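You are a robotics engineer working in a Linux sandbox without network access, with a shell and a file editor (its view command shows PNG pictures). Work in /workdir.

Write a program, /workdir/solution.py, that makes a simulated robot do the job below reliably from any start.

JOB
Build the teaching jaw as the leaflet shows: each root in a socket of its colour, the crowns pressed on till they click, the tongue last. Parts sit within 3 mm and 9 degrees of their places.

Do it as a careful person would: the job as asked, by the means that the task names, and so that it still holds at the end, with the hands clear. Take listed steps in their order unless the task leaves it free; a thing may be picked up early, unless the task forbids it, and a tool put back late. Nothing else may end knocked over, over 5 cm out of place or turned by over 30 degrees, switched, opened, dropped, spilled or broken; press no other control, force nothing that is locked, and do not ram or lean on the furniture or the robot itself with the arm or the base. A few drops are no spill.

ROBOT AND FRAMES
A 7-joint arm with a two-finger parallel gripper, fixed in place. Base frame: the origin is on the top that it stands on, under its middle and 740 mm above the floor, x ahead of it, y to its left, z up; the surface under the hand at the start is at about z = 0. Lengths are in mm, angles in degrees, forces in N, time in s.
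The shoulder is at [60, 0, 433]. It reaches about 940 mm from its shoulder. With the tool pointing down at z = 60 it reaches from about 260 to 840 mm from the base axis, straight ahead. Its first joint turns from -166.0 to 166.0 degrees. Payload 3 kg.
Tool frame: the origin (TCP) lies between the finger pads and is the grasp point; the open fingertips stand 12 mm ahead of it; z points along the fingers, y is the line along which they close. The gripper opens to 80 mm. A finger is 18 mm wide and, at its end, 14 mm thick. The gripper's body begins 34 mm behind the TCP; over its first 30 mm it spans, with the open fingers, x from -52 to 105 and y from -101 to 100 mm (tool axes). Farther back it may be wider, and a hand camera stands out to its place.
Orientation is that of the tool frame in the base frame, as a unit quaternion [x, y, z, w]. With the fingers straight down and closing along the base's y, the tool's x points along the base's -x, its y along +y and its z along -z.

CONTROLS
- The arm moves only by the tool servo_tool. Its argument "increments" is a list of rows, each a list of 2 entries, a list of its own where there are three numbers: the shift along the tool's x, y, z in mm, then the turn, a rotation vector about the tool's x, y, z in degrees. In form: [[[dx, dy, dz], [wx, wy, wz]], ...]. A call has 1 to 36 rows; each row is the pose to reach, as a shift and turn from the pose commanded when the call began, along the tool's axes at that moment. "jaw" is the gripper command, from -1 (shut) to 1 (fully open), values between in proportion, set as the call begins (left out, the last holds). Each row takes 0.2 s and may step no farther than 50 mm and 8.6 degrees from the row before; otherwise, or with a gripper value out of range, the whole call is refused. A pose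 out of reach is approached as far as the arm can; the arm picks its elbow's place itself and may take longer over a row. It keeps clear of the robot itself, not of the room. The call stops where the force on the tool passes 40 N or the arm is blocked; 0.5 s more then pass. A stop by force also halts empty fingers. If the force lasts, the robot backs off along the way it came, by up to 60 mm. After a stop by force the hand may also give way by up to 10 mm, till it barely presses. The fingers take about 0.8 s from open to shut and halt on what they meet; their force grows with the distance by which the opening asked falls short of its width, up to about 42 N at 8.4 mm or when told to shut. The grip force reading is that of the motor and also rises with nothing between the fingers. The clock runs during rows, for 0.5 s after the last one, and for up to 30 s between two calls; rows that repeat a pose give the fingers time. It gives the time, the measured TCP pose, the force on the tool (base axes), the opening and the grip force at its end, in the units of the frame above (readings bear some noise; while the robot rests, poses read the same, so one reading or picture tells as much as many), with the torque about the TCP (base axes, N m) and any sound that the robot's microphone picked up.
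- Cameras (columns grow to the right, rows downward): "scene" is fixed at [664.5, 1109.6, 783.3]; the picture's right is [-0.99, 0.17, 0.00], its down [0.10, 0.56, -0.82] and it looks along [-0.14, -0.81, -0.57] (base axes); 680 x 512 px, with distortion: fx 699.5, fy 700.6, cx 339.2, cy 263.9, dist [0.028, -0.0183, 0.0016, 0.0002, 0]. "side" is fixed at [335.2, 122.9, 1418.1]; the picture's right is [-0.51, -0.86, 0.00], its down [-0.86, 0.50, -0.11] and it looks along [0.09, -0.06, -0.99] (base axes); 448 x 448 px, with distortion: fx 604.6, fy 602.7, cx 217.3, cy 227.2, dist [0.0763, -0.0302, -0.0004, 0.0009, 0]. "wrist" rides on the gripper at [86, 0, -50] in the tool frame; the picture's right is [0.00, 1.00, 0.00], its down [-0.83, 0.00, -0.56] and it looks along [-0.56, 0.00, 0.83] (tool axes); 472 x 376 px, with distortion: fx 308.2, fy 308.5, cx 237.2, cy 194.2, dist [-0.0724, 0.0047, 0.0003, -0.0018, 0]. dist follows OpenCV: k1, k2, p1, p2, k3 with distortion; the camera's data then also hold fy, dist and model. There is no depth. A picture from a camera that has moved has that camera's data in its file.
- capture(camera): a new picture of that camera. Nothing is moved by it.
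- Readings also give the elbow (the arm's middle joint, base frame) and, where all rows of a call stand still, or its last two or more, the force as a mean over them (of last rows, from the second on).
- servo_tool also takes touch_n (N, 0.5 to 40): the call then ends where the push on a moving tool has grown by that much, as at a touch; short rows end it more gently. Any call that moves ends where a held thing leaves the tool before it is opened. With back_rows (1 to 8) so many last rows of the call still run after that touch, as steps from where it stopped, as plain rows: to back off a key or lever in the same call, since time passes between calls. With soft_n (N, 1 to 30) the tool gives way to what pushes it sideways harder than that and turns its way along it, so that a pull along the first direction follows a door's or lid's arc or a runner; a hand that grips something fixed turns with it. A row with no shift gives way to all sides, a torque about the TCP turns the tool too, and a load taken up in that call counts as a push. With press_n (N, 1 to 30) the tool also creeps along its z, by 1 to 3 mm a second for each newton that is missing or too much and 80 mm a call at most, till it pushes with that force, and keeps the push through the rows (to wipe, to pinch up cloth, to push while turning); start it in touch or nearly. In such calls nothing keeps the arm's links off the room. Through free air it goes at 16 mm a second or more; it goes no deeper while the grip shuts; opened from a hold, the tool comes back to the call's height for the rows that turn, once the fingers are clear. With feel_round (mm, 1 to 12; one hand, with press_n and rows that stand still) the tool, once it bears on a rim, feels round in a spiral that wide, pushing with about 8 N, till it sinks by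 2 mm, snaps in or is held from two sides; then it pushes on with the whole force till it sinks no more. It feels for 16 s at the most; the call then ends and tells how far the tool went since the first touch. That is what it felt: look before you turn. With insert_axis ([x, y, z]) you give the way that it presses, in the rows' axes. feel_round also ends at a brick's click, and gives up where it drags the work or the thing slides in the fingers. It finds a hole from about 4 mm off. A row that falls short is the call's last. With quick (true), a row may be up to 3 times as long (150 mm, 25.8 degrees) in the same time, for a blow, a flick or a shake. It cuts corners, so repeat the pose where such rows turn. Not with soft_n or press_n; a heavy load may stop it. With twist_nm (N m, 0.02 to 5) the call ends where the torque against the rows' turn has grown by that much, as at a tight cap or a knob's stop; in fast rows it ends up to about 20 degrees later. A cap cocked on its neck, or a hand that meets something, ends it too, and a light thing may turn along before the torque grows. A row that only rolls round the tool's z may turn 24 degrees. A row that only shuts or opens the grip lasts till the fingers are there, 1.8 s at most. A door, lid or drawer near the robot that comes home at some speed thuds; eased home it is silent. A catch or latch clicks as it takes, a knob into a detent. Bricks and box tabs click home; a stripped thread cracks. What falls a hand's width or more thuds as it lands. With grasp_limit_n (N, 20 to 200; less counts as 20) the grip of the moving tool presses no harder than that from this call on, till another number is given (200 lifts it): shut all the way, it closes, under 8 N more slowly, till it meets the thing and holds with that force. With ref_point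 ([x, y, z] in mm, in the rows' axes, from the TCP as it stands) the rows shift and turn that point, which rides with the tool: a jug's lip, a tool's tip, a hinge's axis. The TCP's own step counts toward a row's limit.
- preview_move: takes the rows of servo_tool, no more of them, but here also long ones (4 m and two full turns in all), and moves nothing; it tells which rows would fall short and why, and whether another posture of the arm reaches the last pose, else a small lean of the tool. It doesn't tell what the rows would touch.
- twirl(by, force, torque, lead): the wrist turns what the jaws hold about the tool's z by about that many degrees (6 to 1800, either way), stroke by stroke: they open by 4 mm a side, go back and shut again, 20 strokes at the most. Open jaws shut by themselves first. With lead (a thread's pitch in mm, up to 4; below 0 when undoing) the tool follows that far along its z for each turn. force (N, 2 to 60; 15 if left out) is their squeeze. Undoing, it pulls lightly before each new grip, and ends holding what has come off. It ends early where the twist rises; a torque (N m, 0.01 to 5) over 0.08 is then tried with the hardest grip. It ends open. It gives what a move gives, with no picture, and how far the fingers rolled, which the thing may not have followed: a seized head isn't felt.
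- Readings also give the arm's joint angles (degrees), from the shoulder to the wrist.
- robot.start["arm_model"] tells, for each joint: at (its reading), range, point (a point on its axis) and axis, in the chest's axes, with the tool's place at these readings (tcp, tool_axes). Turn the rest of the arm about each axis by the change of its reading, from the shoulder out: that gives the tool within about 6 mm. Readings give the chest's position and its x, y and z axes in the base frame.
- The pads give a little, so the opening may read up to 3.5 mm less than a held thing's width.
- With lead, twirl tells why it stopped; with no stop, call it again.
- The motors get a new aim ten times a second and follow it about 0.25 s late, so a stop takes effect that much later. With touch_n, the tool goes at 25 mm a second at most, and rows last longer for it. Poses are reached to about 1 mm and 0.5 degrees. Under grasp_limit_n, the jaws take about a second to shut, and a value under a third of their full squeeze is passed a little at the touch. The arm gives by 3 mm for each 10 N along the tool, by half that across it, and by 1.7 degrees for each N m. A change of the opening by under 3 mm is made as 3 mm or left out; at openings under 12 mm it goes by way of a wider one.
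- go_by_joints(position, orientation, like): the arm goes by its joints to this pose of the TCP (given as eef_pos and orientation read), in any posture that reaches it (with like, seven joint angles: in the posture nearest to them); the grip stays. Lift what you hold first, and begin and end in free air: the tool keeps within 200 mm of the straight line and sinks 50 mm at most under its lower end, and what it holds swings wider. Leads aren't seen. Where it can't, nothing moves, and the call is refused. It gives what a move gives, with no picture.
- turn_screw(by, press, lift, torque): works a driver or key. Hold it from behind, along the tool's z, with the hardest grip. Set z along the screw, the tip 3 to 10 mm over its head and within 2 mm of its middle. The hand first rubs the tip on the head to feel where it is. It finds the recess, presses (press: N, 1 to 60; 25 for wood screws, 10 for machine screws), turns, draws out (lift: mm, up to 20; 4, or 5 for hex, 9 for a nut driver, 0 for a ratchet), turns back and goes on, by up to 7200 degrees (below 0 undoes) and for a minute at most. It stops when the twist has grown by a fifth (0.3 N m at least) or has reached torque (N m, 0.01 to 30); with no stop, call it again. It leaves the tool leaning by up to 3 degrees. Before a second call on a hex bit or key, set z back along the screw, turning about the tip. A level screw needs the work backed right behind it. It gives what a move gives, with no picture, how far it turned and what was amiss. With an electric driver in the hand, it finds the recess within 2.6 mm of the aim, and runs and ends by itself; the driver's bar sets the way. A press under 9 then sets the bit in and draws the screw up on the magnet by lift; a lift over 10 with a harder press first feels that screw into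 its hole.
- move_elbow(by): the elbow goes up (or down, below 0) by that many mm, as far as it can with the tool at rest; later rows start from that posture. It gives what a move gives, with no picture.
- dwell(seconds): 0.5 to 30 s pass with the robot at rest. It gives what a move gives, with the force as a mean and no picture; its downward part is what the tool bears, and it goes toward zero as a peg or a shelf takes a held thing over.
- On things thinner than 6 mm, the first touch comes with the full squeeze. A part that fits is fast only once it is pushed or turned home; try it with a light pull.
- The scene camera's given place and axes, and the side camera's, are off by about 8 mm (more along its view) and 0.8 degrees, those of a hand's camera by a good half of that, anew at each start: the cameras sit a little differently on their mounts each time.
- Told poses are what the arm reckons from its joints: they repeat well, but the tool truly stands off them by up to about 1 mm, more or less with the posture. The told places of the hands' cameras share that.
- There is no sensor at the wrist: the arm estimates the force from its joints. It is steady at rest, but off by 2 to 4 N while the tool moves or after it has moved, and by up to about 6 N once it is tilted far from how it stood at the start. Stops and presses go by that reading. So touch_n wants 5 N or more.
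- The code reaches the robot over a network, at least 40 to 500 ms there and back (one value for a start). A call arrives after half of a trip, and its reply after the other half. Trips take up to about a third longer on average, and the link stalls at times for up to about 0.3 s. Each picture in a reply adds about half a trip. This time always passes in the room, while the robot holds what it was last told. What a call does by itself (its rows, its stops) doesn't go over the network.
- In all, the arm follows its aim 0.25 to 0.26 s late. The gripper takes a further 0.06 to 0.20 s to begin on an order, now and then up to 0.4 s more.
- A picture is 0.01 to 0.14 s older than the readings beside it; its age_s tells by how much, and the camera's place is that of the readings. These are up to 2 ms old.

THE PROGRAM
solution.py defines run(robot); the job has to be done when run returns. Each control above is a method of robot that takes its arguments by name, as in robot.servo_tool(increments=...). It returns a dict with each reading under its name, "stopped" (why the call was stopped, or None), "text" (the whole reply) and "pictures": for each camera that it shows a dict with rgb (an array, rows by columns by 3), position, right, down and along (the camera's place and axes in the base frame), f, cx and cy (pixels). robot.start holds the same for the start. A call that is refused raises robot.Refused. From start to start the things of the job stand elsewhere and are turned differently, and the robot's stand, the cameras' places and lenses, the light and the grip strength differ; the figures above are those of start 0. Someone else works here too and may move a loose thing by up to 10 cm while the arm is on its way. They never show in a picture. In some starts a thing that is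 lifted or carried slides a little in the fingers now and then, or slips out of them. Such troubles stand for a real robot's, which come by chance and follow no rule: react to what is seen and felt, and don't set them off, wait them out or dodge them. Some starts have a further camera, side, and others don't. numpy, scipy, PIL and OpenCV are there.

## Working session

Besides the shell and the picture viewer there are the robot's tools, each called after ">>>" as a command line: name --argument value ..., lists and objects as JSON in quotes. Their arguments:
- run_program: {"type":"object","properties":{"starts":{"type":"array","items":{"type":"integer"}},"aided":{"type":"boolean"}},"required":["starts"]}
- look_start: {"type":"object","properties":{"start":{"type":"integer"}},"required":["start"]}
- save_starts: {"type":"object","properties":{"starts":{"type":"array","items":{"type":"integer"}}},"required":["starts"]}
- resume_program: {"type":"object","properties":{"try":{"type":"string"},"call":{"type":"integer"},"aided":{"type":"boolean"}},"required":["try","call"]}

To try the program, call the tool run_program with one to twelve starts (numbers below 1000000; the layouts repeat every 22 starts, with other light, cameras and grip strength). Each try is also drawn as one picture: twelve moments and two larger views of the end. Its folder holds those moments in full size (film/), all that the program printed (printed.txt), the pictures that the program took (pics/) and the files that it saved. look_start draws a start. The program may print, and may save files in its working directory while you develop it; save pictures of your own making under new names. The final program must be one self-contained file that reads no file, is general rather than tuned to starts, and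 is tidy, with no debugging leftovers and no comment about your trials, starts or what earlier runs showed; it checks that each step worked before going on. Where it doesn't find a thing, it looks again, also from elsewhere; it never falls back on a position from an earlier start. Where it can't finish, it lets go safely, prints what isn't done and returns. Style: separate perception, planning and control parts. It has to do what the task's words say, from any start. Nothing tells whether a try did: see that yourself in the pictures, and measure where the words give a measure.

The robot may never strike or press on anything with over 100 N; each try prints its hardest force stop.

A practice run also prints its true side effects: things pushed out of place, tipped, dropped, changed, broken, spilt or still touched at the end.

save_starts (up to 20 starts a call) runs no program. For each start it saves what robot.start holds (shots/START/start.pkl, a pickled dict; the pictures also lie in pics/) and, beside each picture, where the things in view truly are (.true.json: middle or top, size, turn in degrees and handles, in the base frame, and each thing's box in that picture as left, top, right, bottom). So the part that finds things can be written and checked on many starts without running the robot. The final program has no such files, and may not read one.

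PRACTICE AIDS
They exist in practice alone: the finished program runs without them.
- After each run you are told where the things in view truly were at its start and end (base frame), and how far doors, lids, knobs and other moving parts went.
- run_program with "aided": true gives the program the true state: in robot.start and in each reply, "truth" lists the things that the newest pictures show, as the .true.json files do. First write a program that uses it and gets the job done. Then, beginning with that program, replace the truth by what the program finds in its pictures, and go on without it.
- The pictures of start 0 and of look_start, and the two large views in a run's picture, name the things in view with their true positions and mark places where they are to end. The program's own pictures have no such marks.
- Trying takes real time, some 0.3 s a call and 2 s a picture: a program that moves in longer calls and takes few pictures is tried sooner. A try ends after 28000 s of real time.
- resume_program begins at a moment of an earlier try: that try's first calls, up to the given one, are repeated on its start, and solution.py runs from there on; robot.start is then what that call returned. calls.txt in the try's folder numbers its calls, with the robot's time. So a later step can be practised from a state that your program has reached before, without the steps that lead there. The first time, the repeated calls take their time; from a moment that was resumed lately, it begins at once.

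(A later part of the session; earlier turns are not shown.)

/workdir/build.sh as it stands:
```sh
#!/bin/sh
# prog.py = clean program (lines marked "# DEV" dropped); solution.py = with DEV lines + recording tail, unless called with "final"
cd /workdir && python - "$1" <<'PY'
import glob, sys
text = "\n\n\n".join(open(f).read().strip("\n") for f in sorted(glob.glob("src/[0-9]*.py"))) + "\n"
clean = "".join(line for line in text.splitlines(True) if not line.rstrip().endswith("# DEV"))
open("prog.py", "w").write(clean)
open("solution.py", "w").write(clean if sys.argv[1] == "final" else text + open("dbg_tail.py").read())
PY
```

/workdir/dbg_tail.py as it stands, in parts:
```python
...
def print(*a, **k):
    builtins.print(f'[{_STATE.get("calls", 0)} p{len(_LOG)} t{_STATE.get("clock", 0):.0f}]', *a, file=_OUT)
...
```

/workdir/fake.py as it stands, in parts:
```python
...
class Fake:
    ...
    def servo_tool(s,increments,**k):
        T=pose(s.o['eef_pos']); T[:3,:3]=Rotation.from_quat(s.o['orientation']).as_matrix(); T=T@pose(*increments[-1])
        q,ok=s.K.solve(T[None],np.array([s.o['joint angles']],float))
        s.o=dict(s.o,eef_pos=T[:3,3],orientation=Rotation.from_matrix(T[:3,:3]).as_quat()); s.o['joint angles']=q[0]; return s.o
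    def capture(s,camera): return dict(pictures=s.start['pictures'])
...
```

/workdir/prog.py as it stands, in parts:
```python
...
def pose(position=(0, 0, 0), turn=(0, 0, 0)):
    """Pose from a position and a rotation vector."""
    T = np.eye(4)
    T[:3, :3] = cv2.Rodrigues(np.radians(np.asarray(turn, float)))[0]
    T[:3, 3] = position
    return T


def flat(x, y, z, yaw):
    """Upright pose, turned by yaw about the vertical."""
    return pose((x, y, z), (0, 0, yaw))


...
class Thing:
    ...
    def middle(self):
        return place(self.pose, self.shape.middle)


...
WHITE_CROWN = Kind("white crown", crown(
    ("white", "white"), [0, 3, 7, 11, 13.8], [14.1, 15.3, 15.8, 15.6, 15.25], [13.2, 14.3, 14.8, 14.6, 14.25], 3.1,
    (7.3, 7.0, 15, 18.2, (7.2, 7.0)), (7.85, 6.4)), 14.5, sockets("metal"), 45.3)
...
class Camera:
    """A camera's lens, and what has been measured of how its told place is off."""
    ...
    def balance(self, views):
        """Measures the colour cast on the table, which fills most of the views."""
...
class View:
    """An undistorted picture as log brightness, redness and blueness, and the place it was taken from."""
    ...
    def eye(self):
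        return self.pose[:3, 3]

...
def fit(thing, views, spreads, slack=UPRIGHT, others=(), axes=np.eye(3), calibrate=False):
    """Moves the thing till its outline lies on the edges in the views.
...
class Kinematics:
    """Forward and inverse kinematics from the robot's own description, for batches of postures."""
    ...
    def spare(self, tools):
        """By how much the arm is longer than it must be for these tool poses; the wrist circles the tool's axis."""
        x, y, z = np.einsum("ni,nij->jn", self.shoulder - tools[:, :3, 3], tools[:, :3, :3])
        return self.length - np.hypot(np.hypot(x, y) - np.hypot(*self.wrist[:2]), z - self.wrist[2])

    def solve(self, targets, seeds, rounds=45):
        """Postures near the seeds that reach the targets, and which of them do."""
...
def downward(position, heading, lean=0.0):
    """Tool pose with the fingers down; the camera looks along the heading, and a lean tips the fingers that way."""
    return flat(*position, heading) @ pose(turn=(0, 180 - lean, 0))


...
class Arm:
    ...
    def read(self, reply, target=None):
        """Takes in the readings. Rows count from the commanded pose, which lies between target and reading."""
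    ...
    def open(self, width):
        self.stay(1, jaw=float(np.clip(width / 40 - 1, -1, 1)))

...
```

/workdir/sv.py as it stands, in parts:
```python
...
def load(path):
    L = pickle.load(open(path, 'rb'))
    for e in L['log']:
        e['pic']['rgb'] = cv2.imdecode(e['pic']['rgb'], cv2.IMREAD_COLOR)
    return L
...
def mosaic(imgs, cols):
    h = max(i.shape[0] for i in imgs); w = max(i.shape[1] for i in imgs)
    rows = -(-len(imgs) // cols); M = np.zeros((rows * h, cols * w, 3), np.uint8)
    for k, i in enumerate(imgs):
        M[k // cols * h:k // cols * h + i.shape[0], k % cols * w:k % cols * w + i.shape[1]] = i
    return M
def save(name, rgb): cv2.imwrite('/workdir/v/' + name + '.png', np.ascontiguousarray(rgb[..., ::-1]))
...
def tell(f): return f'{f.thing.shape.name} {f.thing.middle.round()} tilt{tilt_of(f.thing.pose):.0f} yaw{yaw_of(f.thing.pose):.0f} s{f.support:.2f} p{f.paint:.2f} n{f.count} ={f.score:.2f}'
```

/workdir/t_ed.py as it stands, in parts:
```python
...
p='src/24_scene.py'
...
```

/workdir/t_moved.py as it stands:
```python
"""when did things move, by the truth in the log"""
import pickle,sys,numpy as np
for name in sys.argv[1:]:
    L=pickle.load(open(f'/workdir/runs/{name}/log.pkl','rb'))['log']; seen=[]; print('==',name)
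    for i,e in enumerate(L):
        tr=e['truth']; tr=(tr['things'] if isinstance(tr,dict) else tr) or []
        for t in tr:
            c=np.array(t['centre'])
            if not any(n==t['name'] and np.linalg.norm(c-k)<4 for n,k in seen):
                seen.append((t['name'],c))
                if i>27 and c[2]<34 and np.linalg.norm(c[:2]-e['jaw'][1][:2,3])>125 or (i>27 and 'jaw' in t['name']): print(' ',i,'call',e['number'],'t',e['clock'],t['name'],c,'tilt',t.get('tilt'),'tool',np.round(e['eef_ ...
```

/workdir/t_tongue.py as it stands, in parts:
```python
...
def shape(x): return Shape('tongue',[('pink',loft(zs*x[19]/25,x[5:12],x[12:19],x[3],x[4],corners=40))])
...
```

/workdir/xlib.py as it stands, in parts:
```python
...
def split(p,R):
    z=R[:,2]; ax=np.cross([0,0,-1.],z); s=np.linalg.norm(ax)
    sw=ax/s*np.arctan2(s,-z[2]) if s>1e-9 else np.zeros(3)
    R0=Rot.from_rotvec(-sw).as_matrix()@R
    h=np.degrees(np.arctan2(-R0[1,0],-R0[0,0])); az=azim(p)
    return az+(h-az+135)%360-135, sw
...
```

View /workdir/runs/024_start75/film.png

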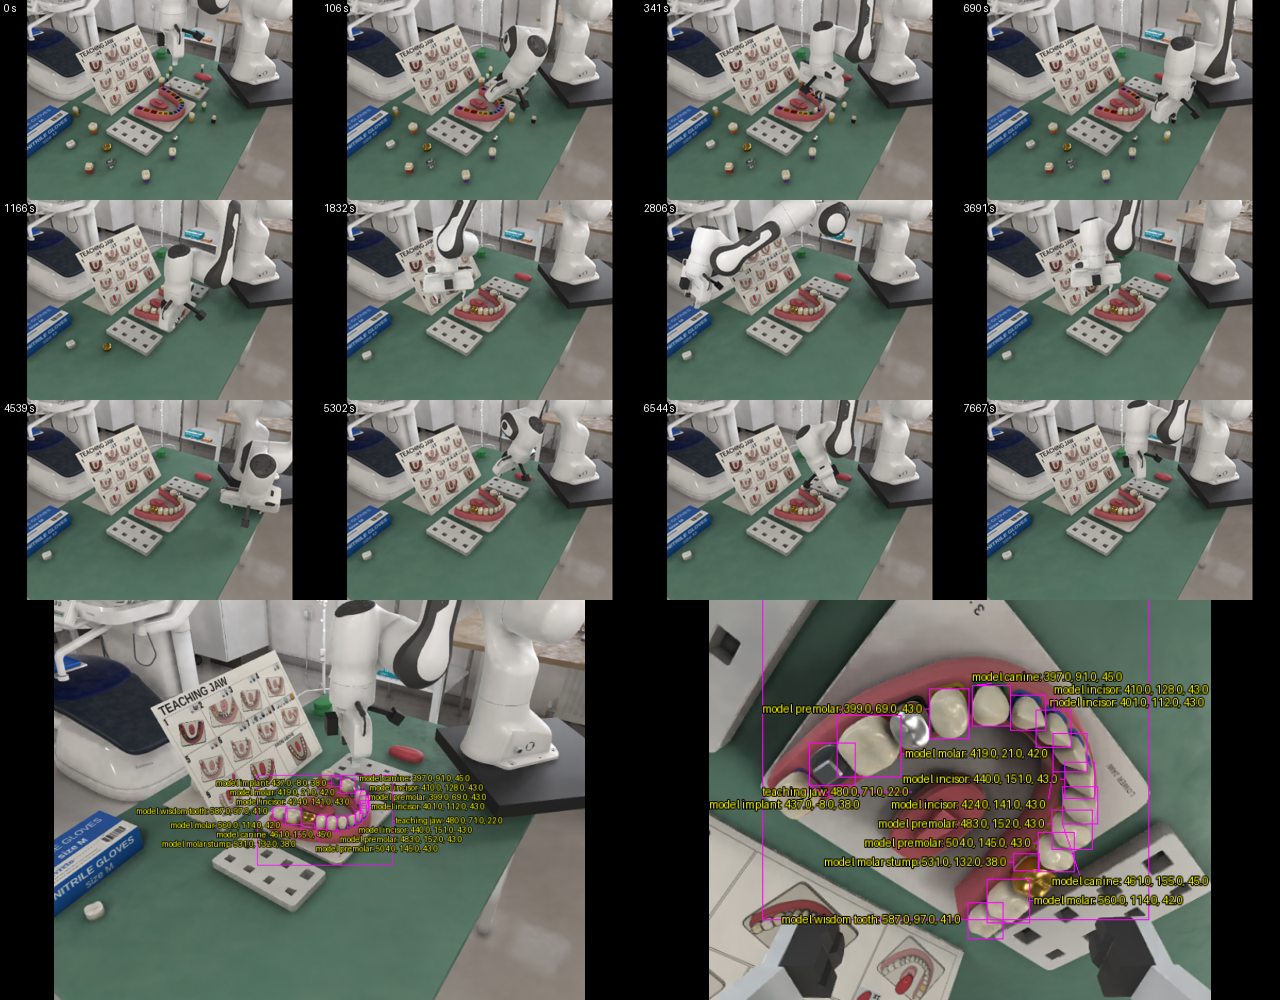

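```bash
cd /workdir && export OMP_NUM_THREADS=1 && cat > t_end.py <<'EOF'
"""mosaic of the last close view of the jaw for final-form runs: t_end.py RUN..."""
import sys,glob,cv2,numpy as np
ims=[]
for name in sys.argv[1:]:
    fs=sorted(glob.glob(f'/workdir/runs/{name}/pics/*_wrist.png'),key=lambda f:int(f.split('/')[-1].split('_')[0]))[-6:]
    import json
    f=min(fs,key=lambda f:json.load(open(f[:-3]+'json'))['along'][2])
    im=cv2.imread(f)[:300,30:440]; cv2.putText(im,name[4:],(5,20),0,.6,(0,255,255),2); ims.append(im)
while len(ims)%3: ims.append(ims[0]*0)
cv2.imwrite('/workdir/v/a.png',np.vstack([np.hstack(ims[k:k+3]) for k in range(0,len(ims),3)]))
EOF
python t_end.py 024_start7{2,3,4,6,7,8,9} 024_start8{0,1,2,3}
```

```text
(no output)
```

View /workdir/v/a.png

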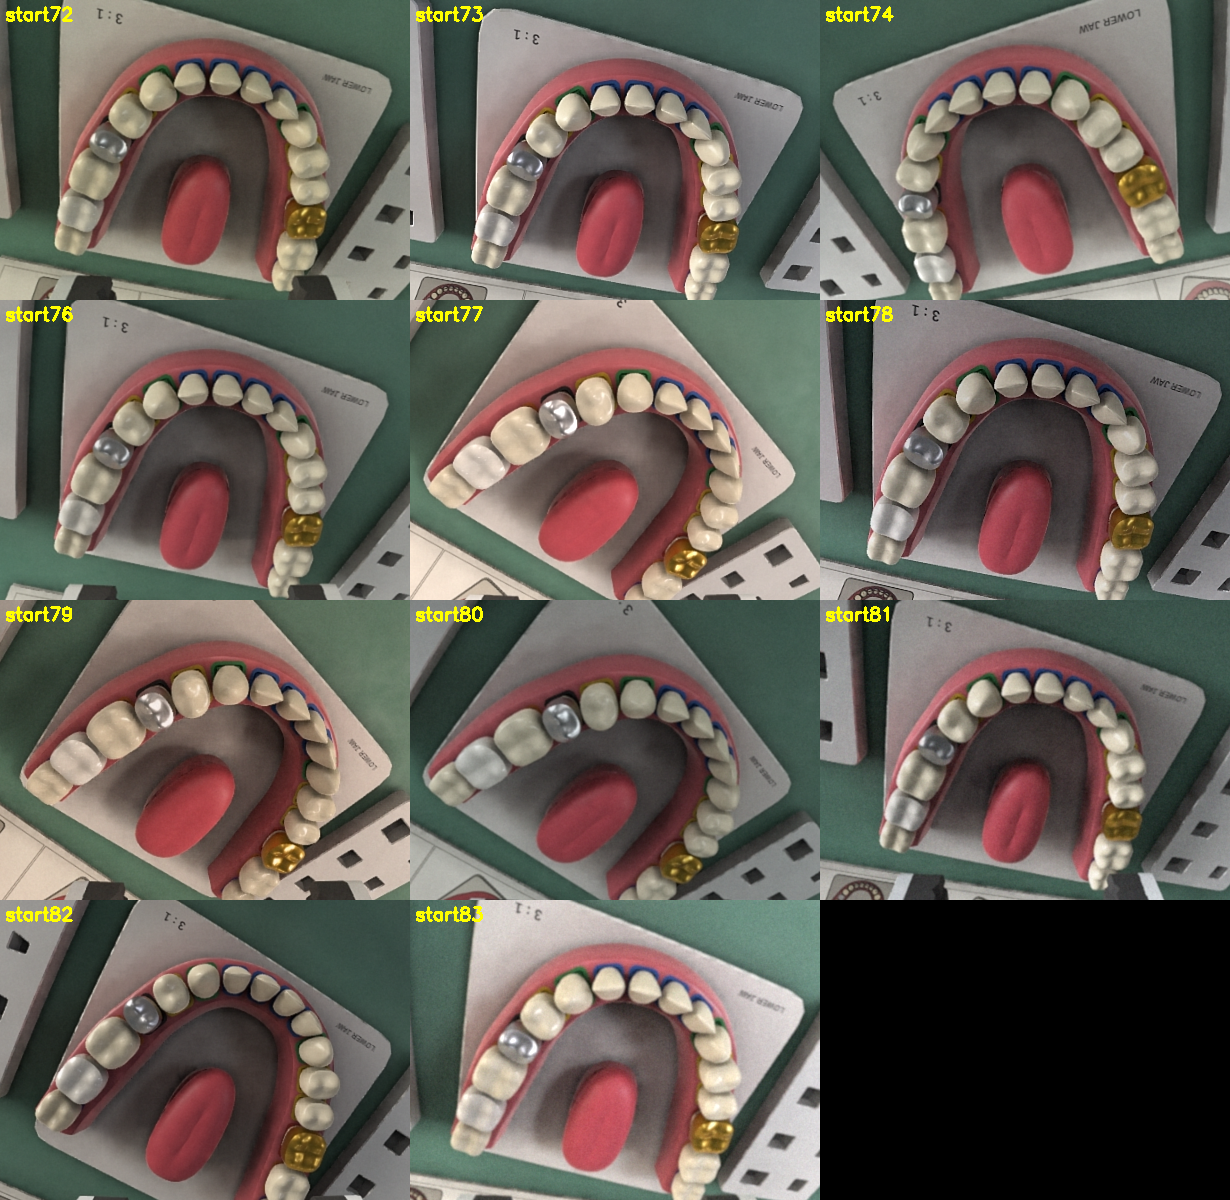

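```bash
cd /workdir && export OMP_NUM_THREADS=1 && cat > t_fin.py <<'EOF'
"""helpers for final-form runs (pics only)"""
from sv import *
import json
def pics(name):
    fs=sorted(glob.glob(f'/workdir/runs/{name}/pics/*_wrist.png'),key=lambda f:int(f.split('/')[-1].split('_')[0]))
    return {int(f.split('/')[-1].split('_')[0]):f for f in fs}
def pic(f):
    d=json.load(open(f[:-3]+'json')); d['rgb']=cv2.imread(f)[...,::-1].copy(); return d
def view(cam,f):
    d=pic(f); v=View(cam,d); v.rgb=cv2.remap(d['rgb'],*cam.maps,cv2.INTER_CUBIC,borderMode=cv2.BORDER_REPLICATE); return v
def times(name): return {int(l.split()[0]):float(l.split()[1]) for l in open(f'/workdir/runs/{name}/calls.txt')}
EOF
cat > t_tmp.py <<'EOF'
from t_fin import *
name='024_start75'; P=pics(name); T=times(name)
print(list(P)[:8],len(P),len(T))
d=pic(f'runs/{name}/pics/000_scene.png'); cam=Camera(d); v=View(cam,d)
for f in ('04_1166s','05_1832s','11_7667s'):
    im=cv2.imread(f'runs/{name}/film/{f}.png'); h,w=im.shape[:2]
    x0,x1,y0,y1=int(.04*w),int(.22*w),int(.68*h),int(.84*h)
    m=(im[y0:y1,x0:x1].min(2)>150).astype(np.uint8); n,lab,st,ce=cv2.connectedComponentsWithStats(m); k=1+st[1:,4].argmax()
    px=(ce[k]+(x0,y0))*680/w; ray=v.pose[:3,:3]@np.linalg.solve(cam.K,[*px,1]); p=v.eye+ray*(10-v.eye[2])/ray[2]
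    print(f,im.shape,st[k],p.round(),'from shoulder',np.linalg.norm(p-(60,0,433)).round())
for k,t in T.items():
    if 1230<t<1500 and k in P or 0: 
        j=json.load(open(P[k][:-3]+'json')); e=np.array(j['position']); a=np.array(j['along']); print(k,t,e.round(),(e+a*(10-e[2])/a[2]).round())
EOF
python t_tmp.py
```

```text
[0, 5, 7, 10, 12, 15, 17, 20] 1120 2699
04_1166s (400, 640, 3) [ 29   0  19  14 132] [950.  56.  10.] from shoulder 987.0
05_1832s (400, 640, 3) [ 60  30  17  15 168] [881. 152.  10.] from shoulder 936.0
11_7667s (400, 640, 3) [ 59  30  19  14 178] [881. 152.  10.] from shoulder 936.0
533 1230.1 [682.  77. 150.] [419.  77.  10.]
535 1232.0 [578. 256. 151.] [447.  27.  10.]
537 1237.2 [586. 341. 132.] [459. 269.  10.]
539 1240.4 [421. 189. 165.] [473. 280.  10.]
542 1245.3 [335. 351. 101.] [485. 265.  10.]
545 1251.3 [401. 327. 153.] [478. 268.  10.]
555 1277.4 [374. 127. 153.] [411.  37.  10.]
568 1301.5 [374. 124. 157.] [409.  37.  10.]
571 1308.5 [633. 273. 165.] [737. 273.  10.]
574 1319.1 [654. 139. 102.] [740. 288.  10.]
577 1322.4 [848. 206. 133.] [722. 279.  10.]
579 1356.2 [745. 187. 153.] [730. 283.  10.]
588 1380.4 [605.  90. 153.] [519. 137.  10.]
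598 1426.6 [606.  90. 157.] [518. 138.  10.]
600 1458.7 [914. 230. 189.] [866. 229.  10.]
603 1466.1 [734. 153. 102.] [885. 239.  10.]
606 1472.4 [735. 307. 102.] [885. 220.  10.]
609 1475.6 [779. 174. 109.] [954. 282.  10.]
```

```bash
cd /workdir && export OMP_NUM_THREADS=1 && cat > t_tmp.py <<'EOF'
from t_fin import *
name='024_start75'; P=pics(name); T=times(name)
print(open(f'runs/{name}/calls.txt').read().split('\n')[598:650])
cam=Camera(pic(P[5])); cam.balance([view(cam,P[k]) for k in list(P)[1:15]])
ims=[]
for k in [k for k in P if 600<=k<=650][:16]:
    v=view(cam,P[k]); im=cv2.resize(v.rgb,None,fx=.66,fy=.66,interpolation=cv2.INTER_AREA); cv2.putText(im,f'{k} {T.get(k)}',(5,20),0,.6,(255,255,0),2); ims.append(im)
save('a',mosaic(ims,4))
EOF
python t_tmp.py
```

```text
['599 1427.1 s capture', '600 1458.7 s servo_tool', '601 1462.0 s go_by_joints', '602 1464.0 s go_by_joints', '603 1466.1 s go_by_joints', '604 1466.5 s capture', '605 1468.4 s go_by_joints', '606 1472.4 s go_by_joints', '607 1472.9 s capture', '608 1475.1 s go_by_joints', '609 1475.6 s capture', '610 1478.6 s servo_tool', '611 1484.3 s go_by_joints', '612 1487.0 s go_by_joints', '613 1487.5 s capture', '614 1490.8 s go_by_joints', '615 1491.3 s capture', '616 1494.2 s go_by_joints', '617 1496.8 s go_by_joints', '618 1497.3 s capture', '619 1500.5 s go_by_joints', '620 1508.7 s go_by_joints', '621 1509.1 s capture', '622 1512.9 s go_by_joints', '623 1513.3 s capture', '624 1516.4 s go_by_joints', '625 1516.9 s capture', '626 1519.2 s go_by_joints', '627 1519.7 s capture', '628 1522.9 s go_by_joints', '629 1523.3 s capture', '630 1526.3 s go_by_joints', '631 1526.7 s capture', '632 1529.0 s go_by_joints', '633 1529.5 s capture', '634 1531.6 s go_by_joints', '635 1532.0 s capture', '636 1535.1 s go_by_joints',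 '637 1535.6 s capture', '638 1537.7 s go_by_joints', '639 1538.2 s capture', '640 1540.8 s go_by_joints', '641 1541.3 s capture', '642 1545.1 s go_by_joints', '643 1545.5 s capture', '644 1549.2 s go_by_joints', '645 1549.6 s capture', '646 1553.2 s go_by_joints', '647 1553.7 s capture', '648 1556.8 s go_by_joints', '649 1557.3 s capture', '650 1559.4 s go_by_joints']
```

View /workdir/v/a.png

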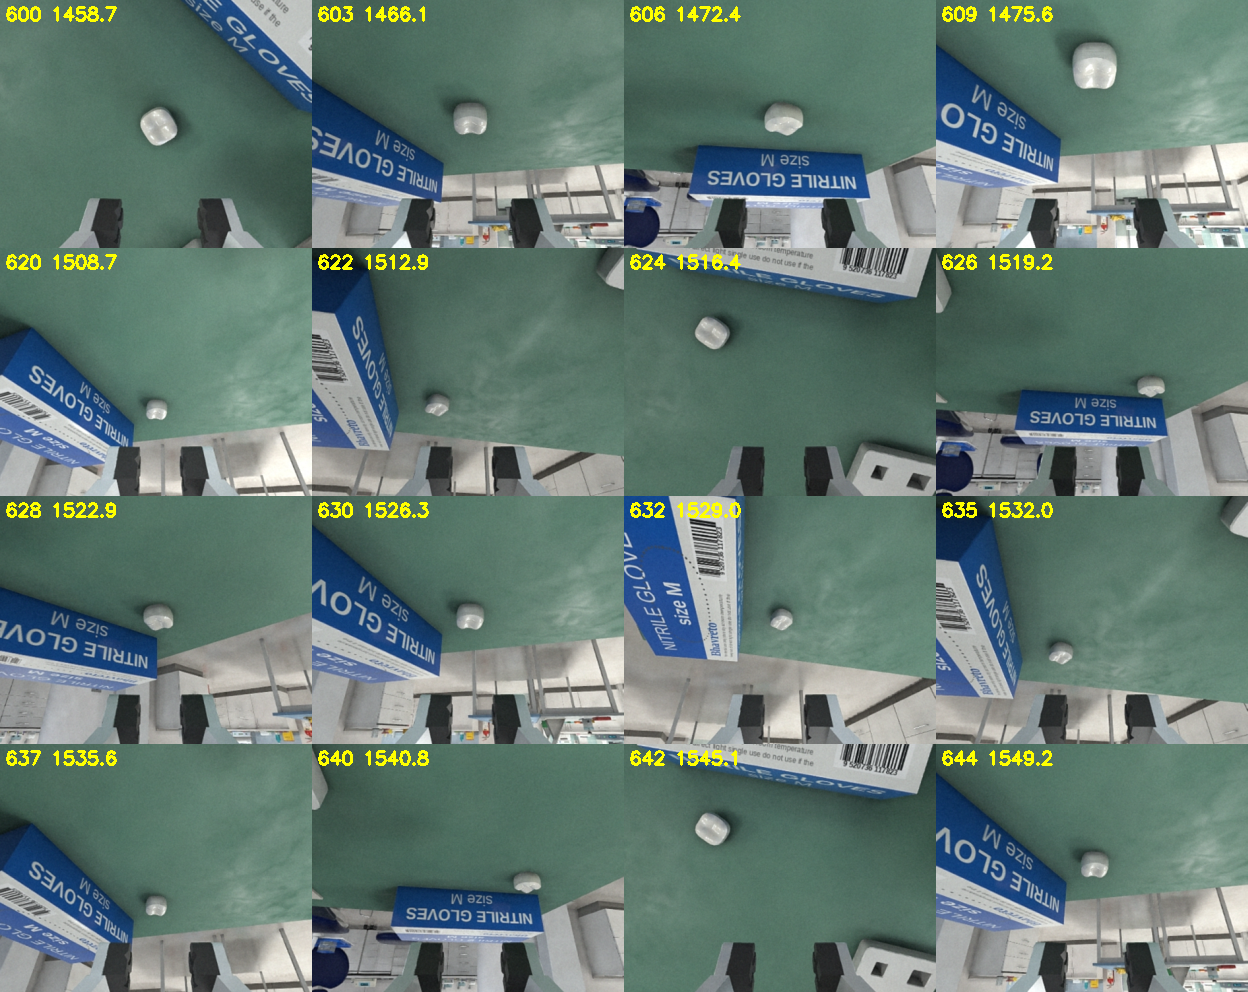

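```bash
cd /workdir && export OMP_NUM_THREADS=1 && cat > t_tmp.py <<'EOF'
from t_fin import *
name='024_start75'; P=pics(name)
cam=Camera(pic(P[5])); cam.balance([view(cam,P[k]) for k in list(P)[1:15]])
for ks,c in (((600,603,606,609),(868,230,0)),((620,622,624,626,628,630,632,635),None)):
    V=[view(cam,P[k]) for k in ks]
    if c is None:
        px=np.array([(712-624)/.66,(333-248)/.66,1]); v=V[2]; ray=v.pose[:3,:3]@np.linalg.solve(cam.K,px); c=(v.eye+ray*(12-v.eye[2])/ray[2])*(1,1,0)
    f=max((fit(Thing(WHITE_CROWN,flat(*c,y)),V,[10,6,4,3,2,1]) for y in range(0,180,30)),key=lambda f:f.score)
    print(tell(f),'from shoulder',np.linalg.norm(f.thing.middle-(60,0,433)).round(),'flat',np.linalg.norm(f.thing.middle[:2]-(60,0)).round())
    m=f.thing.middle
import pickle
L=pickle.load(open('runs/023_start62/log.pkl','rb')); K=Kinematics(L['start']); print(K.length,K.wrist,K.shoulder)
az=np.degrees(np.arctan2(m[1],m[0]-60))
for lean in (30,40,50,60,65,70,75,80):
    print(lean,[ (z,K.spare(np.array([downward((m[0],m[1],z),az+s,lean)@flat(0,0,0,r) for r in (0,90,180) for s in (0,)])).round(0)) for z in (14,)])
EOF
python t_tmp.py
```

```text
white crown [871. 231.   9.] tilt0 yaw31 s0.48 p0.67 n460 =0.29 from shoulder 944.0 flat 843.0
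white crown [946. 273.   9.] tilt0 yaw24 s0.43 p0.59 n652 =0.24 from shoulder 1020.0 flat 927.0
719.4883637063213 [  77.05  -42.45 -206.97] [ 60.1   -0.09 432.9 ]
30 [(14, array([-80., -80., -80.]))]
40 [(14, array([-73., -73., -73.]))]
50 [(14, array([-76., -76., -76.]))]
60 [(14, array([-86., -86., -86.]))]
65 [(14, array([-95., -95., -95.]))]
70 [(14, array([-88., -88., -88.]))]
75 [(14, array([-81., -81., -81.]))]
80 [(14, array([-76., -76., -76.]))]
```

```bash
cd /workdir && sed -n '570,601p' runs/024_start75/calls.txt | tr '\n' ';'; echo; grep -n -B6 -A3 "Setback" runs/022_start55/out.txt | head -24 | cut -c1-200; python t_moved.py 022_start55; cat dbg_tail.py
```

```text
570 1308.0 s go_by_joints;571 1308.5 s capture;572 1315.9 s go_by_joints;573 1316.4 s capture;574 1319.1 s go_by_joints;575 1319.5 s capture;576 1321.9 s go_by_joints;577 1322.4 s capture;578 1354.0 s servo_tool;579 1356.2 s go_by_joints;580 1356.7 s capture;581 1359.0 s go_by_joints;582 1359.5 s capture;583 1363.1 s go_by_joints;584 1363.5 s capture;585 1369.6 s go_by_joints;586 1370.1 s capture;587 1379.9 s go_by_joints;588 1380.4 s capture;589 1383.1 s go_by_joints;590 1383.6 s capture;591 1386.1 s go_by_joints;592 1386.6 s capture;593 1418.2 s servo_tool;594 1420.6 s go_by_joints;595 1421.1 s capture;596 1423.8 s go_by_joints;597 1424.2 s capture;598 1426.6 s go_by_joints;599 1427.1 s capture;600 1458.7 s servo_tool;601 1462.0 s go_by_joints;
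== 022_start55
  99 call 356 t 795.8 model wisdom tooth [926. 284.  13.] tilt 81 tool [834. 198. 100.]


# ---- development only
import pickle, time, traceback, builtins
_run, _LOG, _OUT, _STATE = run, [], open('out.txt', 'w', buffering=1), {}
np.set_printoptions(suppress=True, precision=2, linewidth=200)
def print(*a, **k):
    builtins.print(f'[{_STATE.get("calls", 0)} p{len(_LOG)} t{_STATE.get("clock", 0):.0f}]', *a, file=_OUT)
class _Spy:
    def __init__(s, r): s._r = r; s.start = r.start; s.Refused = r.Refused; s.last = r.start; s.f = open('calls2.txt', 'w', buffering=1)
    def __getattr__(s, n):
        f = getattr(s._r, n)
        def g(**k):
            _STATE['calls'] = _STATE.get('calls', 0) + 1
            try: o = f(**k)
            except s.Refused as e:
                s.f.write(f'{_STATE["calls"]} {n} REFUSED {np.round(k.get("position", 0))} {np.round(k.get("like", 0))} {str(e)[:60]}\n'); raise
            if n == 'capture':
                p = dict(o['pictures'][k['camera']]); p['rgb'] = cv2.imencode('.png', p['rgb'])[1]
                job = _STATE.get('job'); sc = job.scene
                dump = lambda t: t and (t.shape.name, t.pose)
                _LOG.append(dict(call=n, name=k['camera'], pic=p, truth=o.get('truth'), eef_pos=s.last['eef_pos'], orientation=s.last['orientation'], gap=s.last['finger_gap'], joints=s.last['joint angles'], clock=s.last['clock'],
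                                 number=_STATE['calls'], jaw=dump(sc.jaw), fixtures=[dump(t) for t in sc.fixtures], sightings=[(dump(x.thing), x.support, x.paint, x.count) for r in sc.sightings for x in r.values()],
                                 filled=[(a.name, b) for a, b in sc.filled], held=dump(job.held), correction=job.arm.cameras['wrist'].correction, cast=job.arm.cameras['wrist'].cast))
            elif n != 'preview_move':
                s.last = o; _STATE['clock'] = o['clock']
                if o['clock'] > 3300 and not _STATE.get('aborted'): _STATE['aborted'] = 1; raise KeyError('DEV ABORT')
                kk = {a: b for a, b in k.items() if a not in ('increments', 'like', 'orientation', 'position')}
                s.f.write(f'{_STATE["calls"]} {n} {np.round(k["increments"][-1], 1).tolist() if "increments" in k else np.round(k.get("position", 0), 1)} {kk} -> t{o["clock"]} {o["eef_pos"]} F{o["ft_force"]} gap{o["finger_gap"]} gf{o["grasp_force"]} {(o["stopped"] or "-")[:75]} {o.get("heard")} q{o["joint angles"]}\n')
            else: s.f.write(f'{_STATE["calls"]} preview {o.get("would fall short")}\n')
            return o
        return g
_init = Job.__init__
def _job_init(self, robot): _STATE['job'] = self; _init(self, robot)
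Job.__init__ = _job_init
def run(robot):
    try: _run(_Spy(robot))
    except Exception: print(traceback.format_exc()); builtins.print(traceback.format_exc()[-300:])
    finally:
        pickle.dump(dict(log=_LOG, start={k: v for k, v in robot.start.items()}), open('log.pkl', 'wb')); builtins.print('cpu', round(time.process_time()), 'filled', len(_STATE['job'].scene.filled), [(w, open('out.txt').read().count(w)) for w in ('Setback', 'JAM', 'NOT HOME', 'THUMB', 'survey')])
def tell_site(a, b=None):
    b = b or a; g = a.grasp; y = g.pose[:3, 1]
    return (f'lean{g.lean:.0f} askew{abs(wrap(np.degrees(np.arctan2(y[1], y[0])), 90)):.0f} roll{np.degrees(np.arcsin(y[2])):.0f} w{g.width:.1f}+{g.play} tcp{g.pose[:3, 3].round()} tools {180 - tilt_of(a.tool):.0f}->{180 - tilt_of(b.tool):.0f} cost{b.cost:.1f} '
            + ('SLANT ' if np.abs(a.hover - a.entry)[:2, 3].max() > 1 else '') + (f'seat{b.seat} z{b.rest[2, 3]:.0f}' if b.seat is not None else f'TABLE {b.rest[:2, 3].round()} tilt{tilt_of(b.rest):.0f}'))

Scene.loose = lambda self, kind: [part for part in self.parts if part.shape is kind]
```

```bash
cd /workdir && sed -n '540,570p' runs/024_start75/calls.txt | tr '\n' ';'; echo; grep -nE "wisdom|ABORT" runs/022_start55/out.txt | head -12 | cut -c1-200; awk '$1>=340 && $1<=358' runs/022_start55/calls2.txt | cut -c1-250; awk '$1>=340 && $1<=358' <(tr -d '[' < runs/022_start55/out.txt) | cut -c1-200
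```

```text
540 1241.8 s servo_tool;541 1243.6 s servo_tool;542 1245.3 s servo_tool;543 1246.9 s servo_tool;544 1247.4 s capture;545 1251.3 s go_by_joints;546 1251.8 s capture;547 1256.6 s go_by_joints;548 1258.2 s go_by_joints;549 1258.6 s capture;550 1262.0 s go_by_joints;551 1263.7 s go_by_joints;552 1264.2 s capture;553 1273.0 s go_by_joints;554 1276.9 s go_by_joints;555 1277.4 s capture;556 1279.0 s servo_tool;557 1280.4 s servo_tool;558 1281.8 s servo_tool;559 1286.5 s servo_tool;560 1288.3 s servo_tool;561 1289.7 s servo_tool;562 1291.3 s servo_tool;563 1293.3 s servo_tool;564 1295.2 s go_by_joints;565 1295.7 s capture;566 1298.0 s go_by_joints;567 1298.5 s capture;568 1301.5 s go_by_joints;569 1302.0 s capture;570 1308.0 s go_by_joints;
115:[335 p96 t754] wisdom tooth [791.9 144.7  22.1] yaw -143 tilt 0 lean0 askew0 roll0 w27.7+9 tcp[-0.  0. 39.] tools 0->0 cost1.1 seat1 z18
122:[353 p99 t791]    seating wisdom tooth 1 0.65 0.66 n110 proud -0.2 [0.6 0.4 0.3]
123:[362 p102 t809] SETBACK the wisdom tooth isn't where it was
130:[377 p109 t854] SETBACK there is no way to take the wisdom tooth
135:[384 p112 t893] SETBACK there is no way to take the wisdom tooth
140:[391 p115 t932] SETBACK there is no way to take the wisdom tooth
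145:[398 p118 t970] SETBACK there is no way to take the wisdom tooth
215:[750 p264 t2037] SETBACK there is no way to take the wisdom tooth
220:[757 p267 t2076] SETBACK there is no way to take the wisdom tooth
225:[764 p270 t2115] SETBACK there is no way to take the wisdom tooth
230:[771 p273 t2153] SETBACK there is no way to take the wisdom tooth
266:[855 p297 t2367]    seating wisdom tooth 1 0.54 0.56 n416 proud -0.3 [ 0.5  1.2 -0.4]
340 servo_tool [[-0.2, -0.1, -0.3], [-0.1, 0.0, 0.1]] {} -> t765.1 [792.1, 144.6, 127.9] F[0.2, 0.9, -1.0] gap36.4 gf0.1 - None q[11.4, 59.2, -0.4, 71.8, 0.5, 48.9, -115.7]
341 servo_tool [[-0.1, 0.1, 88.4], [-0.0, 0.0, 0.1]] {'touch_n': 12} -> t769.8 [792.1, 144.8, 38.8] F[0.2, 1.8, 1.7] gap36.4 gf0.1 - None q[11.1, 71.5, 0.1, 62.8, -0.1, 45.7, -114.9]
342 servo_tool [[0, 0, 0], [0, 0, 0]] {'jaw': -1, 'grasp_limit_n': 36} -> t771.5 [792.1, 144.8, 38.8] F[0.2, 1.8, 1.6] gap26.6 gf39.1 - None q[11.1, 71.5, 0.1, 62.8, -0.1, 45.7, -114.9]
343 servo_tool [[-0.0, 0.0, -30.2], [0.0, 0.0, 0.0]] {} -> t773.2 [791.6, 144.6, 68.3] F[-0.1, 1.0, 1.3] gap26.6 gf38.7 - None q[10.9, 66.9, 0.3, 66.8, -0.4, 46.3, -114.8]
344 servo_tool [[-0.0, -0.1, -58.2], [0.0, 0.0, -0.2]] {} -> t775.1 [792.0, 144.5, 126.9] F[-0.1, 2.8, -0.2] gap26.6 gf38.9 - None q[10.7, 59.5, 0.7, 71.2, -1.0, 49.6, -114.8]
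345 go_by_joints [761.8 196.4 152.1] {} -> t776.5 [762.4, 196.7, 152.6] F[0.3, 1.2, -0.2] gap26.6 gf39.0 - None q[14.7, 53.1, 1.3, 79.1, -1.7, 48.0, -110.1]
346 go_by_joints [462.1 -23.9 127. ] {} -> t779.6 [461.9, -24.2, 126.9] F[0.8, 1.7, 0.1] gap26.6 gf39.5 - None q[-2.9, 19.4, -0.4, 153.2, 0.4, 7.3, -41.2]
348 servo_tool [[-0.1, -0.5, -0.7], [0.0, 0.3, 0.4]] {} -> t781.3 [462.9, -25.0, 127.9] F[0.3, 1.8, 1.6] gap26.6 gf38.8 - None q[-2.1, 19.2, -1.2, 152.9, 0.2, 8.1, -40.5]
349 servo_tool [[-0.4, 0.5, 70.1], [-0.1, -0.1, 0.0]] {'touch_n': 12} -> t785.4 [462.4, -24.5, 57.5] F[-0.7, 3.1, 1.4] gap26.6 gf38.6 - None q[-2.5, 33.5, -0.7, 147.9, 0.0, -1.2, -40.2]
350 servo_tool [[0, 0, 0], [0, 0, 0]] {'jaw': -0.10999999999999999} -> t787.1 [462.4, -24.5, 57.5] F[-0.4, 3.1, 1.5] gap35.6 gf0.0 - None q[-2.5, 33.5, -0.7, 147.9, 0.0, -1.2, -40.2]
351 servo_tool [[0.2, -0.0, -30.1], [0.0, 0.0, 0.0]] {} -> t788.8 [462.0, -24.2, 88.2] F[1.9, 1.7, 0.4] gap35.6 gf0.0 - None q[-2.4, 27.3, -0.9, 150.5, -0.2, 2.5, -40.0]
352 servo_tool [[0.2, -0.2, -39.8], [-0.0, -0.1, 0.0]] {} -> t790.6 [462.5, -24.3, 127.6] F[-1.8, 1.5, -1.4] gap35.6 gf0.1 - None q[-3.2, 19.3, -0.2, 153.2, 0.0, 7.4, -40.5]
354 go_by_joints [809.9 192.2 150.2] {} -> t794.4 [809.8, 192.1, 150.2] F[-1.7, 1.5, 0.5] gap35.6 gf0.0 - None q[6.5, 54.6, 9.4, 88.3, 6.7, 11.3, -26.0]
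355 go_by_joints [834.2 198.4 100.2] {} -> t795.8 [834.2, 197.7, 100.3] F[-1.0, 2.7, 1.6] gap35.6 gf0.1 - None q[7.6, 65.5, 8.7, 75.5, 5.9, 13.3, -26.0]
357 go_by_joints [810.4 245.7 150.2] {} -> t799.5 [810.5, 245.3, 150.0] F[-0.6, 2.2, -3.4] gap35.6 gf0.0 - None q[37.8, 61.9, -23.7, 75.6, -5.8, 29.8, 63.6]
358 go_by_joints [834.2 253.5 100.2] {} -> t801.0 [834.4, 253.3, 100.1] F[-0.7, 3.9, -1.1] gap35.6 gf0.1 - None q[34.1, 73.9, -22.3, 59.3, -4.7, 33.6, 63.9]
342 p97 t772]    grip 26.6 27.7
347 p98 t780]    hold 0.37 0.1 0.  0.4]  0.1 -0.3  0.4]
347 p98 t780]    jaw 0.40/0.41 n252 shift 0.6
349 p98 t785]    short 0.9  0.  -0.1] -0.7, 3.1, 1.4] False 
349 p98 t785]    short 0.9  0.  -0.1] -0.7, 3.1, 1.4] False 
353 p99 t791]    seating wisdom tooth 1 0.65 0.66 n110 proud -0.2 0.6 0.4 0.3]
```

```bash
cd /workdir && cat > solution.py <<'EOF'
import cv2
def run(robot):
    s = robot.start
    print(s.get("eef_pos"), s.get("finger_gap"), s.get("ft_force"), s.get("stopped"))
    def shot(n):
        p = robot.capture(camera="wrist")["pictures"]["wrist"]
        cv2.imwrite(f"x_{n}.png", p["rgb"][..., ::-1])
    shot(0)
    o = robot.servo_tool(increments=[[[0, 0, 0], [0, 0, 0]]] * 2, jaw=-1, grasp_limit_n=36)
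    print(o["eef_pos"], o["finger_gap"], o["ft_force"], o["stopped"])
    shot(1)
EOF
```

```text
(no output)
```

>>> resume_program --try "024_start75" --call 559

```text
start 75: the program ran to its end; ended at 1290 s after 3 calls; force stops 0; side effects: none; picture: runs/025_start75/film.png
truly, at the start (base frame, mm): teaching jaw middle [480.0, 71.0, 22.0], turned -135.0 degrees; model incisor middle [255.0, -38.0, 29.0], turned -135.0 degrees; model incisor middle [411.0, -68.0, 25.0], turned -111.0 degrees; model canine middle [298.0, 112.0, 27.0], turned -160.0 degrees; model premolar middle [868.0, 47.0, 25.0], turned 38.0 degrees; model premolar middle [293.0, 0.0, 29.0], turned 135.0 degrees; model molar stump middle [789.0, 367.0, 20.0], turned 169.0 degrees; model molar middle [448.0, -136.0, 24.0], turned 55.0 degrees; model wisdom tooth middle [604.0, 437.0, 23.0], turned 92.0 degrees; model incisor middle [411.0, -165.0, 25.0], turned -20.0 degrees; model incisor middle [191.0, -234.0, 25.0], turned -10.0 degrees; model canine middle [378.0, -243.0, 27.0], turned 10.0 degrees; model premolar middle [374.0, 176.0, 25.0], turned 37.0 degrees; model premolar stump middle [282.0, 200.0, 20.0], turned -130.0 degrees; model molar middle [786.0, 172.0, 24.0], turned 152.0 degrees; model implant middle [718.0, 360.0, 20.0], turned 7.0 degrees
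truly, at the end (base frame, mm): teaching jaw middle [480.0, 71.0, 22.0], turned -135.0 degrees; model incisor middle [440.0, 151.0, 43.0], turned -160.0 degrees; model incisor middle [401.0, 112.0, 43.0], turned -110.0 degrees; model canine middle [461.0, 155.0, 45.0], turned -178.0 degrees; model premolar middle [399.0, 69.0, 43.0], turned -77.0 degrees; model premolar middle [483.0, 152.0, 43.0], turned 166.0 degrees; model molar stump middle [531.0, 132.0, 38.0], turned 151.0 degrees; model molar middle [560.0, 114.0, 42.0], turned 147.0 degrees; model wisdom tooth middle [587.0, 97.0, 41.0], turned 145.0 degrees; model incisor middle [410.0, 128.0, 43.0], turned -128.0 degrees; model incisor middle [424.0, 141.0, 43.0], turned -142.0 degrees; model canine middle [397.0, 91.0, 45.0], turned -92.0 degrees; model premolar middle [504.0, 145.0, 43.0], turned -23.0 degrees; model premolar stump middle [407.0, 47.0, 38.0], turned 113.0 degrees; model molar middle [419.0, 21.0, 42.0], turned 118.0 degrees; model implant middle [437.0, -8.0, 38.0], turned -57.0 degrees
[863.4, 225.9, 20.4] 37.8 [0.6, 2.6, 1.4] None
[863.9, 226.6, 20.6] 0.0 [0.9, 2.3, 0.9] None
```

```bash
cd /workdir && ./build.sh final && cmp solution.py bak/final_024.py; python - <<'EOF'
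import cv2,numpy as np
a=[cv2.imread(f) for f in ('runs/024_start75/pics/609_wrist.png','runs/025_start75/x_0.png','runs/025_start75/x_1.png')]
cv2.imwrite('v/a.png',np.hstack(a))
EOF
```

```text
(no output)
```

View /workdir/v/a.png

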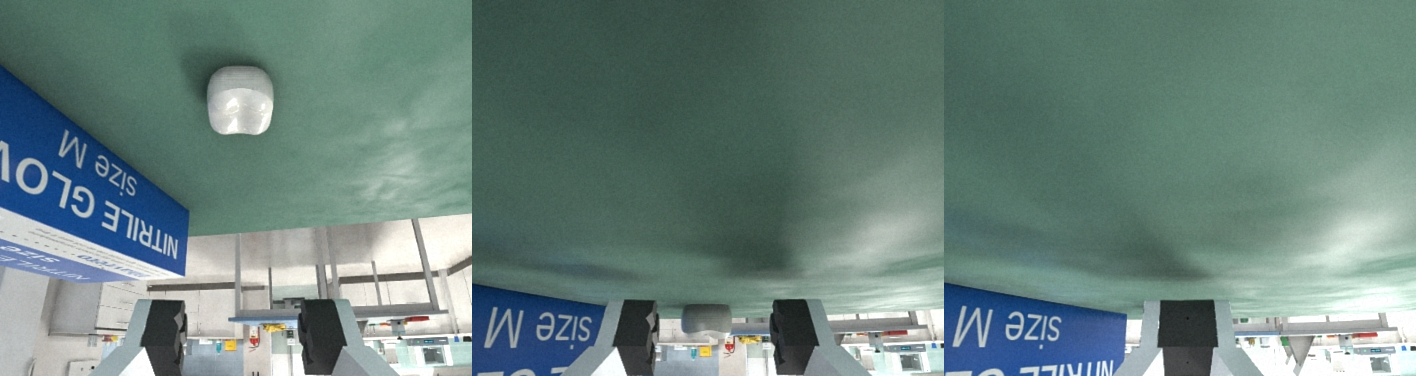

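```bash
cd /workdir && cat > solution.py <<'EOF'
import cv2, numpy as np
from scipy.spatial.transform import Rotation
def run(robot):
    o = robot.start
    ims = []
    def shot():
        im = robot.capture(camera="wrist")["pictures"]["wrist"]["rgb"][..., ::-1].copy()
        cv2.putText(im, f"z {o['eef_pos'][2]}", (5, 30), 0, 1, (0, 255, 255), 2); ims.append(cv2.resize(im, None, fx=.6, fy=.6))
        print(o["eef_pos"], o["finger_gap"], o["ft_force"], o.get("stopped"))
    shot()
    start = np.array(o["eef_pos"])
    for z in np.linspace(start[2], 20.4, 8)[1:]:
        d = Rotation.from_quat(o["orientation"]).inv().apply(np.array([863.4, 225.9, z]) - o["eef_pos"])
        o = robot.servo_tool(increments=[[(d * k / 3).tolist(), [0, 0, 0]] for k in (1, 2, 3, 3)], touch_n=12)
        shot()
    cv2.imwrite("x_all.png", np.vstack([np.hstack(ims[:4]), np.hstack(ims[4:])]))
EOF
```

```text
(no output)
```

>>> resume_program --try "024_start75" --call 558

```text
start 75: the program ran to its end; ended at 1300 s after 15 calls; force stops 0; side effects: none; picture: runs/026_start75/film.png
truly, at the start (base frame, mm): teaching jaw middle [480.0, 71.0, 22.0], turned -135.0 degrees; model incisor middle [255.0, -38.0, 29.0], turned -135.0 degrees; model incisor middle [411.0, -68.0, 25.0], turned -111.0 degrees; model canine middle [298.0, 112.0, 27.0], turned -160.0 degrees; model premolar middle [868.0, 47.0, 25.0], turned 38.0 degrees; model premolar middle [293.0, 0.0, 29.0], turned 135.0 degrees; model molar stump middle [789.0, 367.0, 20.0], turned 169.0 degrees; model molar middle [448.0, -136.0, 24.0], turned 55.0 degrees; model wisdom tooth middle [604.0, 437.0, 23.0], turned 92.0 degrees; model incisor middle [411.0, -165.0, 25.0], turned -20.0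 degrees; model incisor middle [191.0, -234.0, 25.0], turned -10.0 degrees; model canine middle [378.0, -243.0, 27.0], turned 10.0 degrees; model premolar middle [374.0, 176.0, 25.0], turned 37.0 degrees; model premolar stump middle [282.0, 200.0, 20.0], turned -130.0 degrees; model molar middle [786.0, 172.0, 24.0], turned 152.0 degrees; model implant middle [718.0, 360.0, 20.0], turned 7.0 degrees
truly, at the end (base frame, mm): teaching jaw middle [480.0, 71.0, 22.0], turned -135.0 degrees; model incisor middle [440.0, 151.0, 43.0], turned -160.0 degrees; model incisor middle [401.0, 112.0, 43.0], turned -110.0 degrees; model canine middle [461.0, 155.0, 45.0], turned -178.0 degrees; model premolar middle [399.0, 69.0, 43.0], turned -77.0 degrees; model premolar middle [483.0, 152.0, 43.0], turned 166.0 degrees; model molar stump middle [531.0, 132.0, 38.0], turned 151.0 degrees; model molar middle [560.0, 114.0, 42.0], turned 147.0 degrees; model wisdom tooth middle [587.0, 97.0, 41.0], turned 145.0 degrees; model incisor middle [410.0, 128.0, 43.0], turned -128.0 degrees; model incisor middle [424.0, 141.0, 43.0], turned -142.0 degrees; model canine middle [397.0, 91.0, 45.0], turned -92.0 degrees; model premolar middle [504.0, 145.0, 43.0], turned -23.0 degrees; model premolar stump middle [407.0, 47.0, 38.0], turned 113.0 degrees; model molar middle [419.0, 21.0, 42.0], turned 118.0 degrees; model implant middle [437.0, -8.0, 38.0], turned -57.0 degrees
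[864.1, 226.7, 108.6] 37.8 [0.2, 2.3, 1.1] None
[863.1, 225.4, 95.7] 37.8 [-0.4, 2.5, 1.0] None
[863.7, 225.9, 83.6] 37.8 [0.6, 2.2, 1.1] None
[863.1, 226.3, 70.6] 37.8 [-0.2, 2.3, 0.5] None
[863.7, 225.9, 58.1] 37.8 [0.2, 3.3, 1.0] None
[863.0, 225.8, 45.6] 37.8 [0.6, 3.0, 0.7] None
[863.3, 225.2, 33.5] 37.8 [0.7, 2.1, 1.4] None
[863.4, 226.0, 20.1] 37.8 [0.6, 1.9, 1.4] None
```

```bash
cd /workdir && ./build.sh final && cmp solution.py bak/final_024.py
```

```text
(no output)
```

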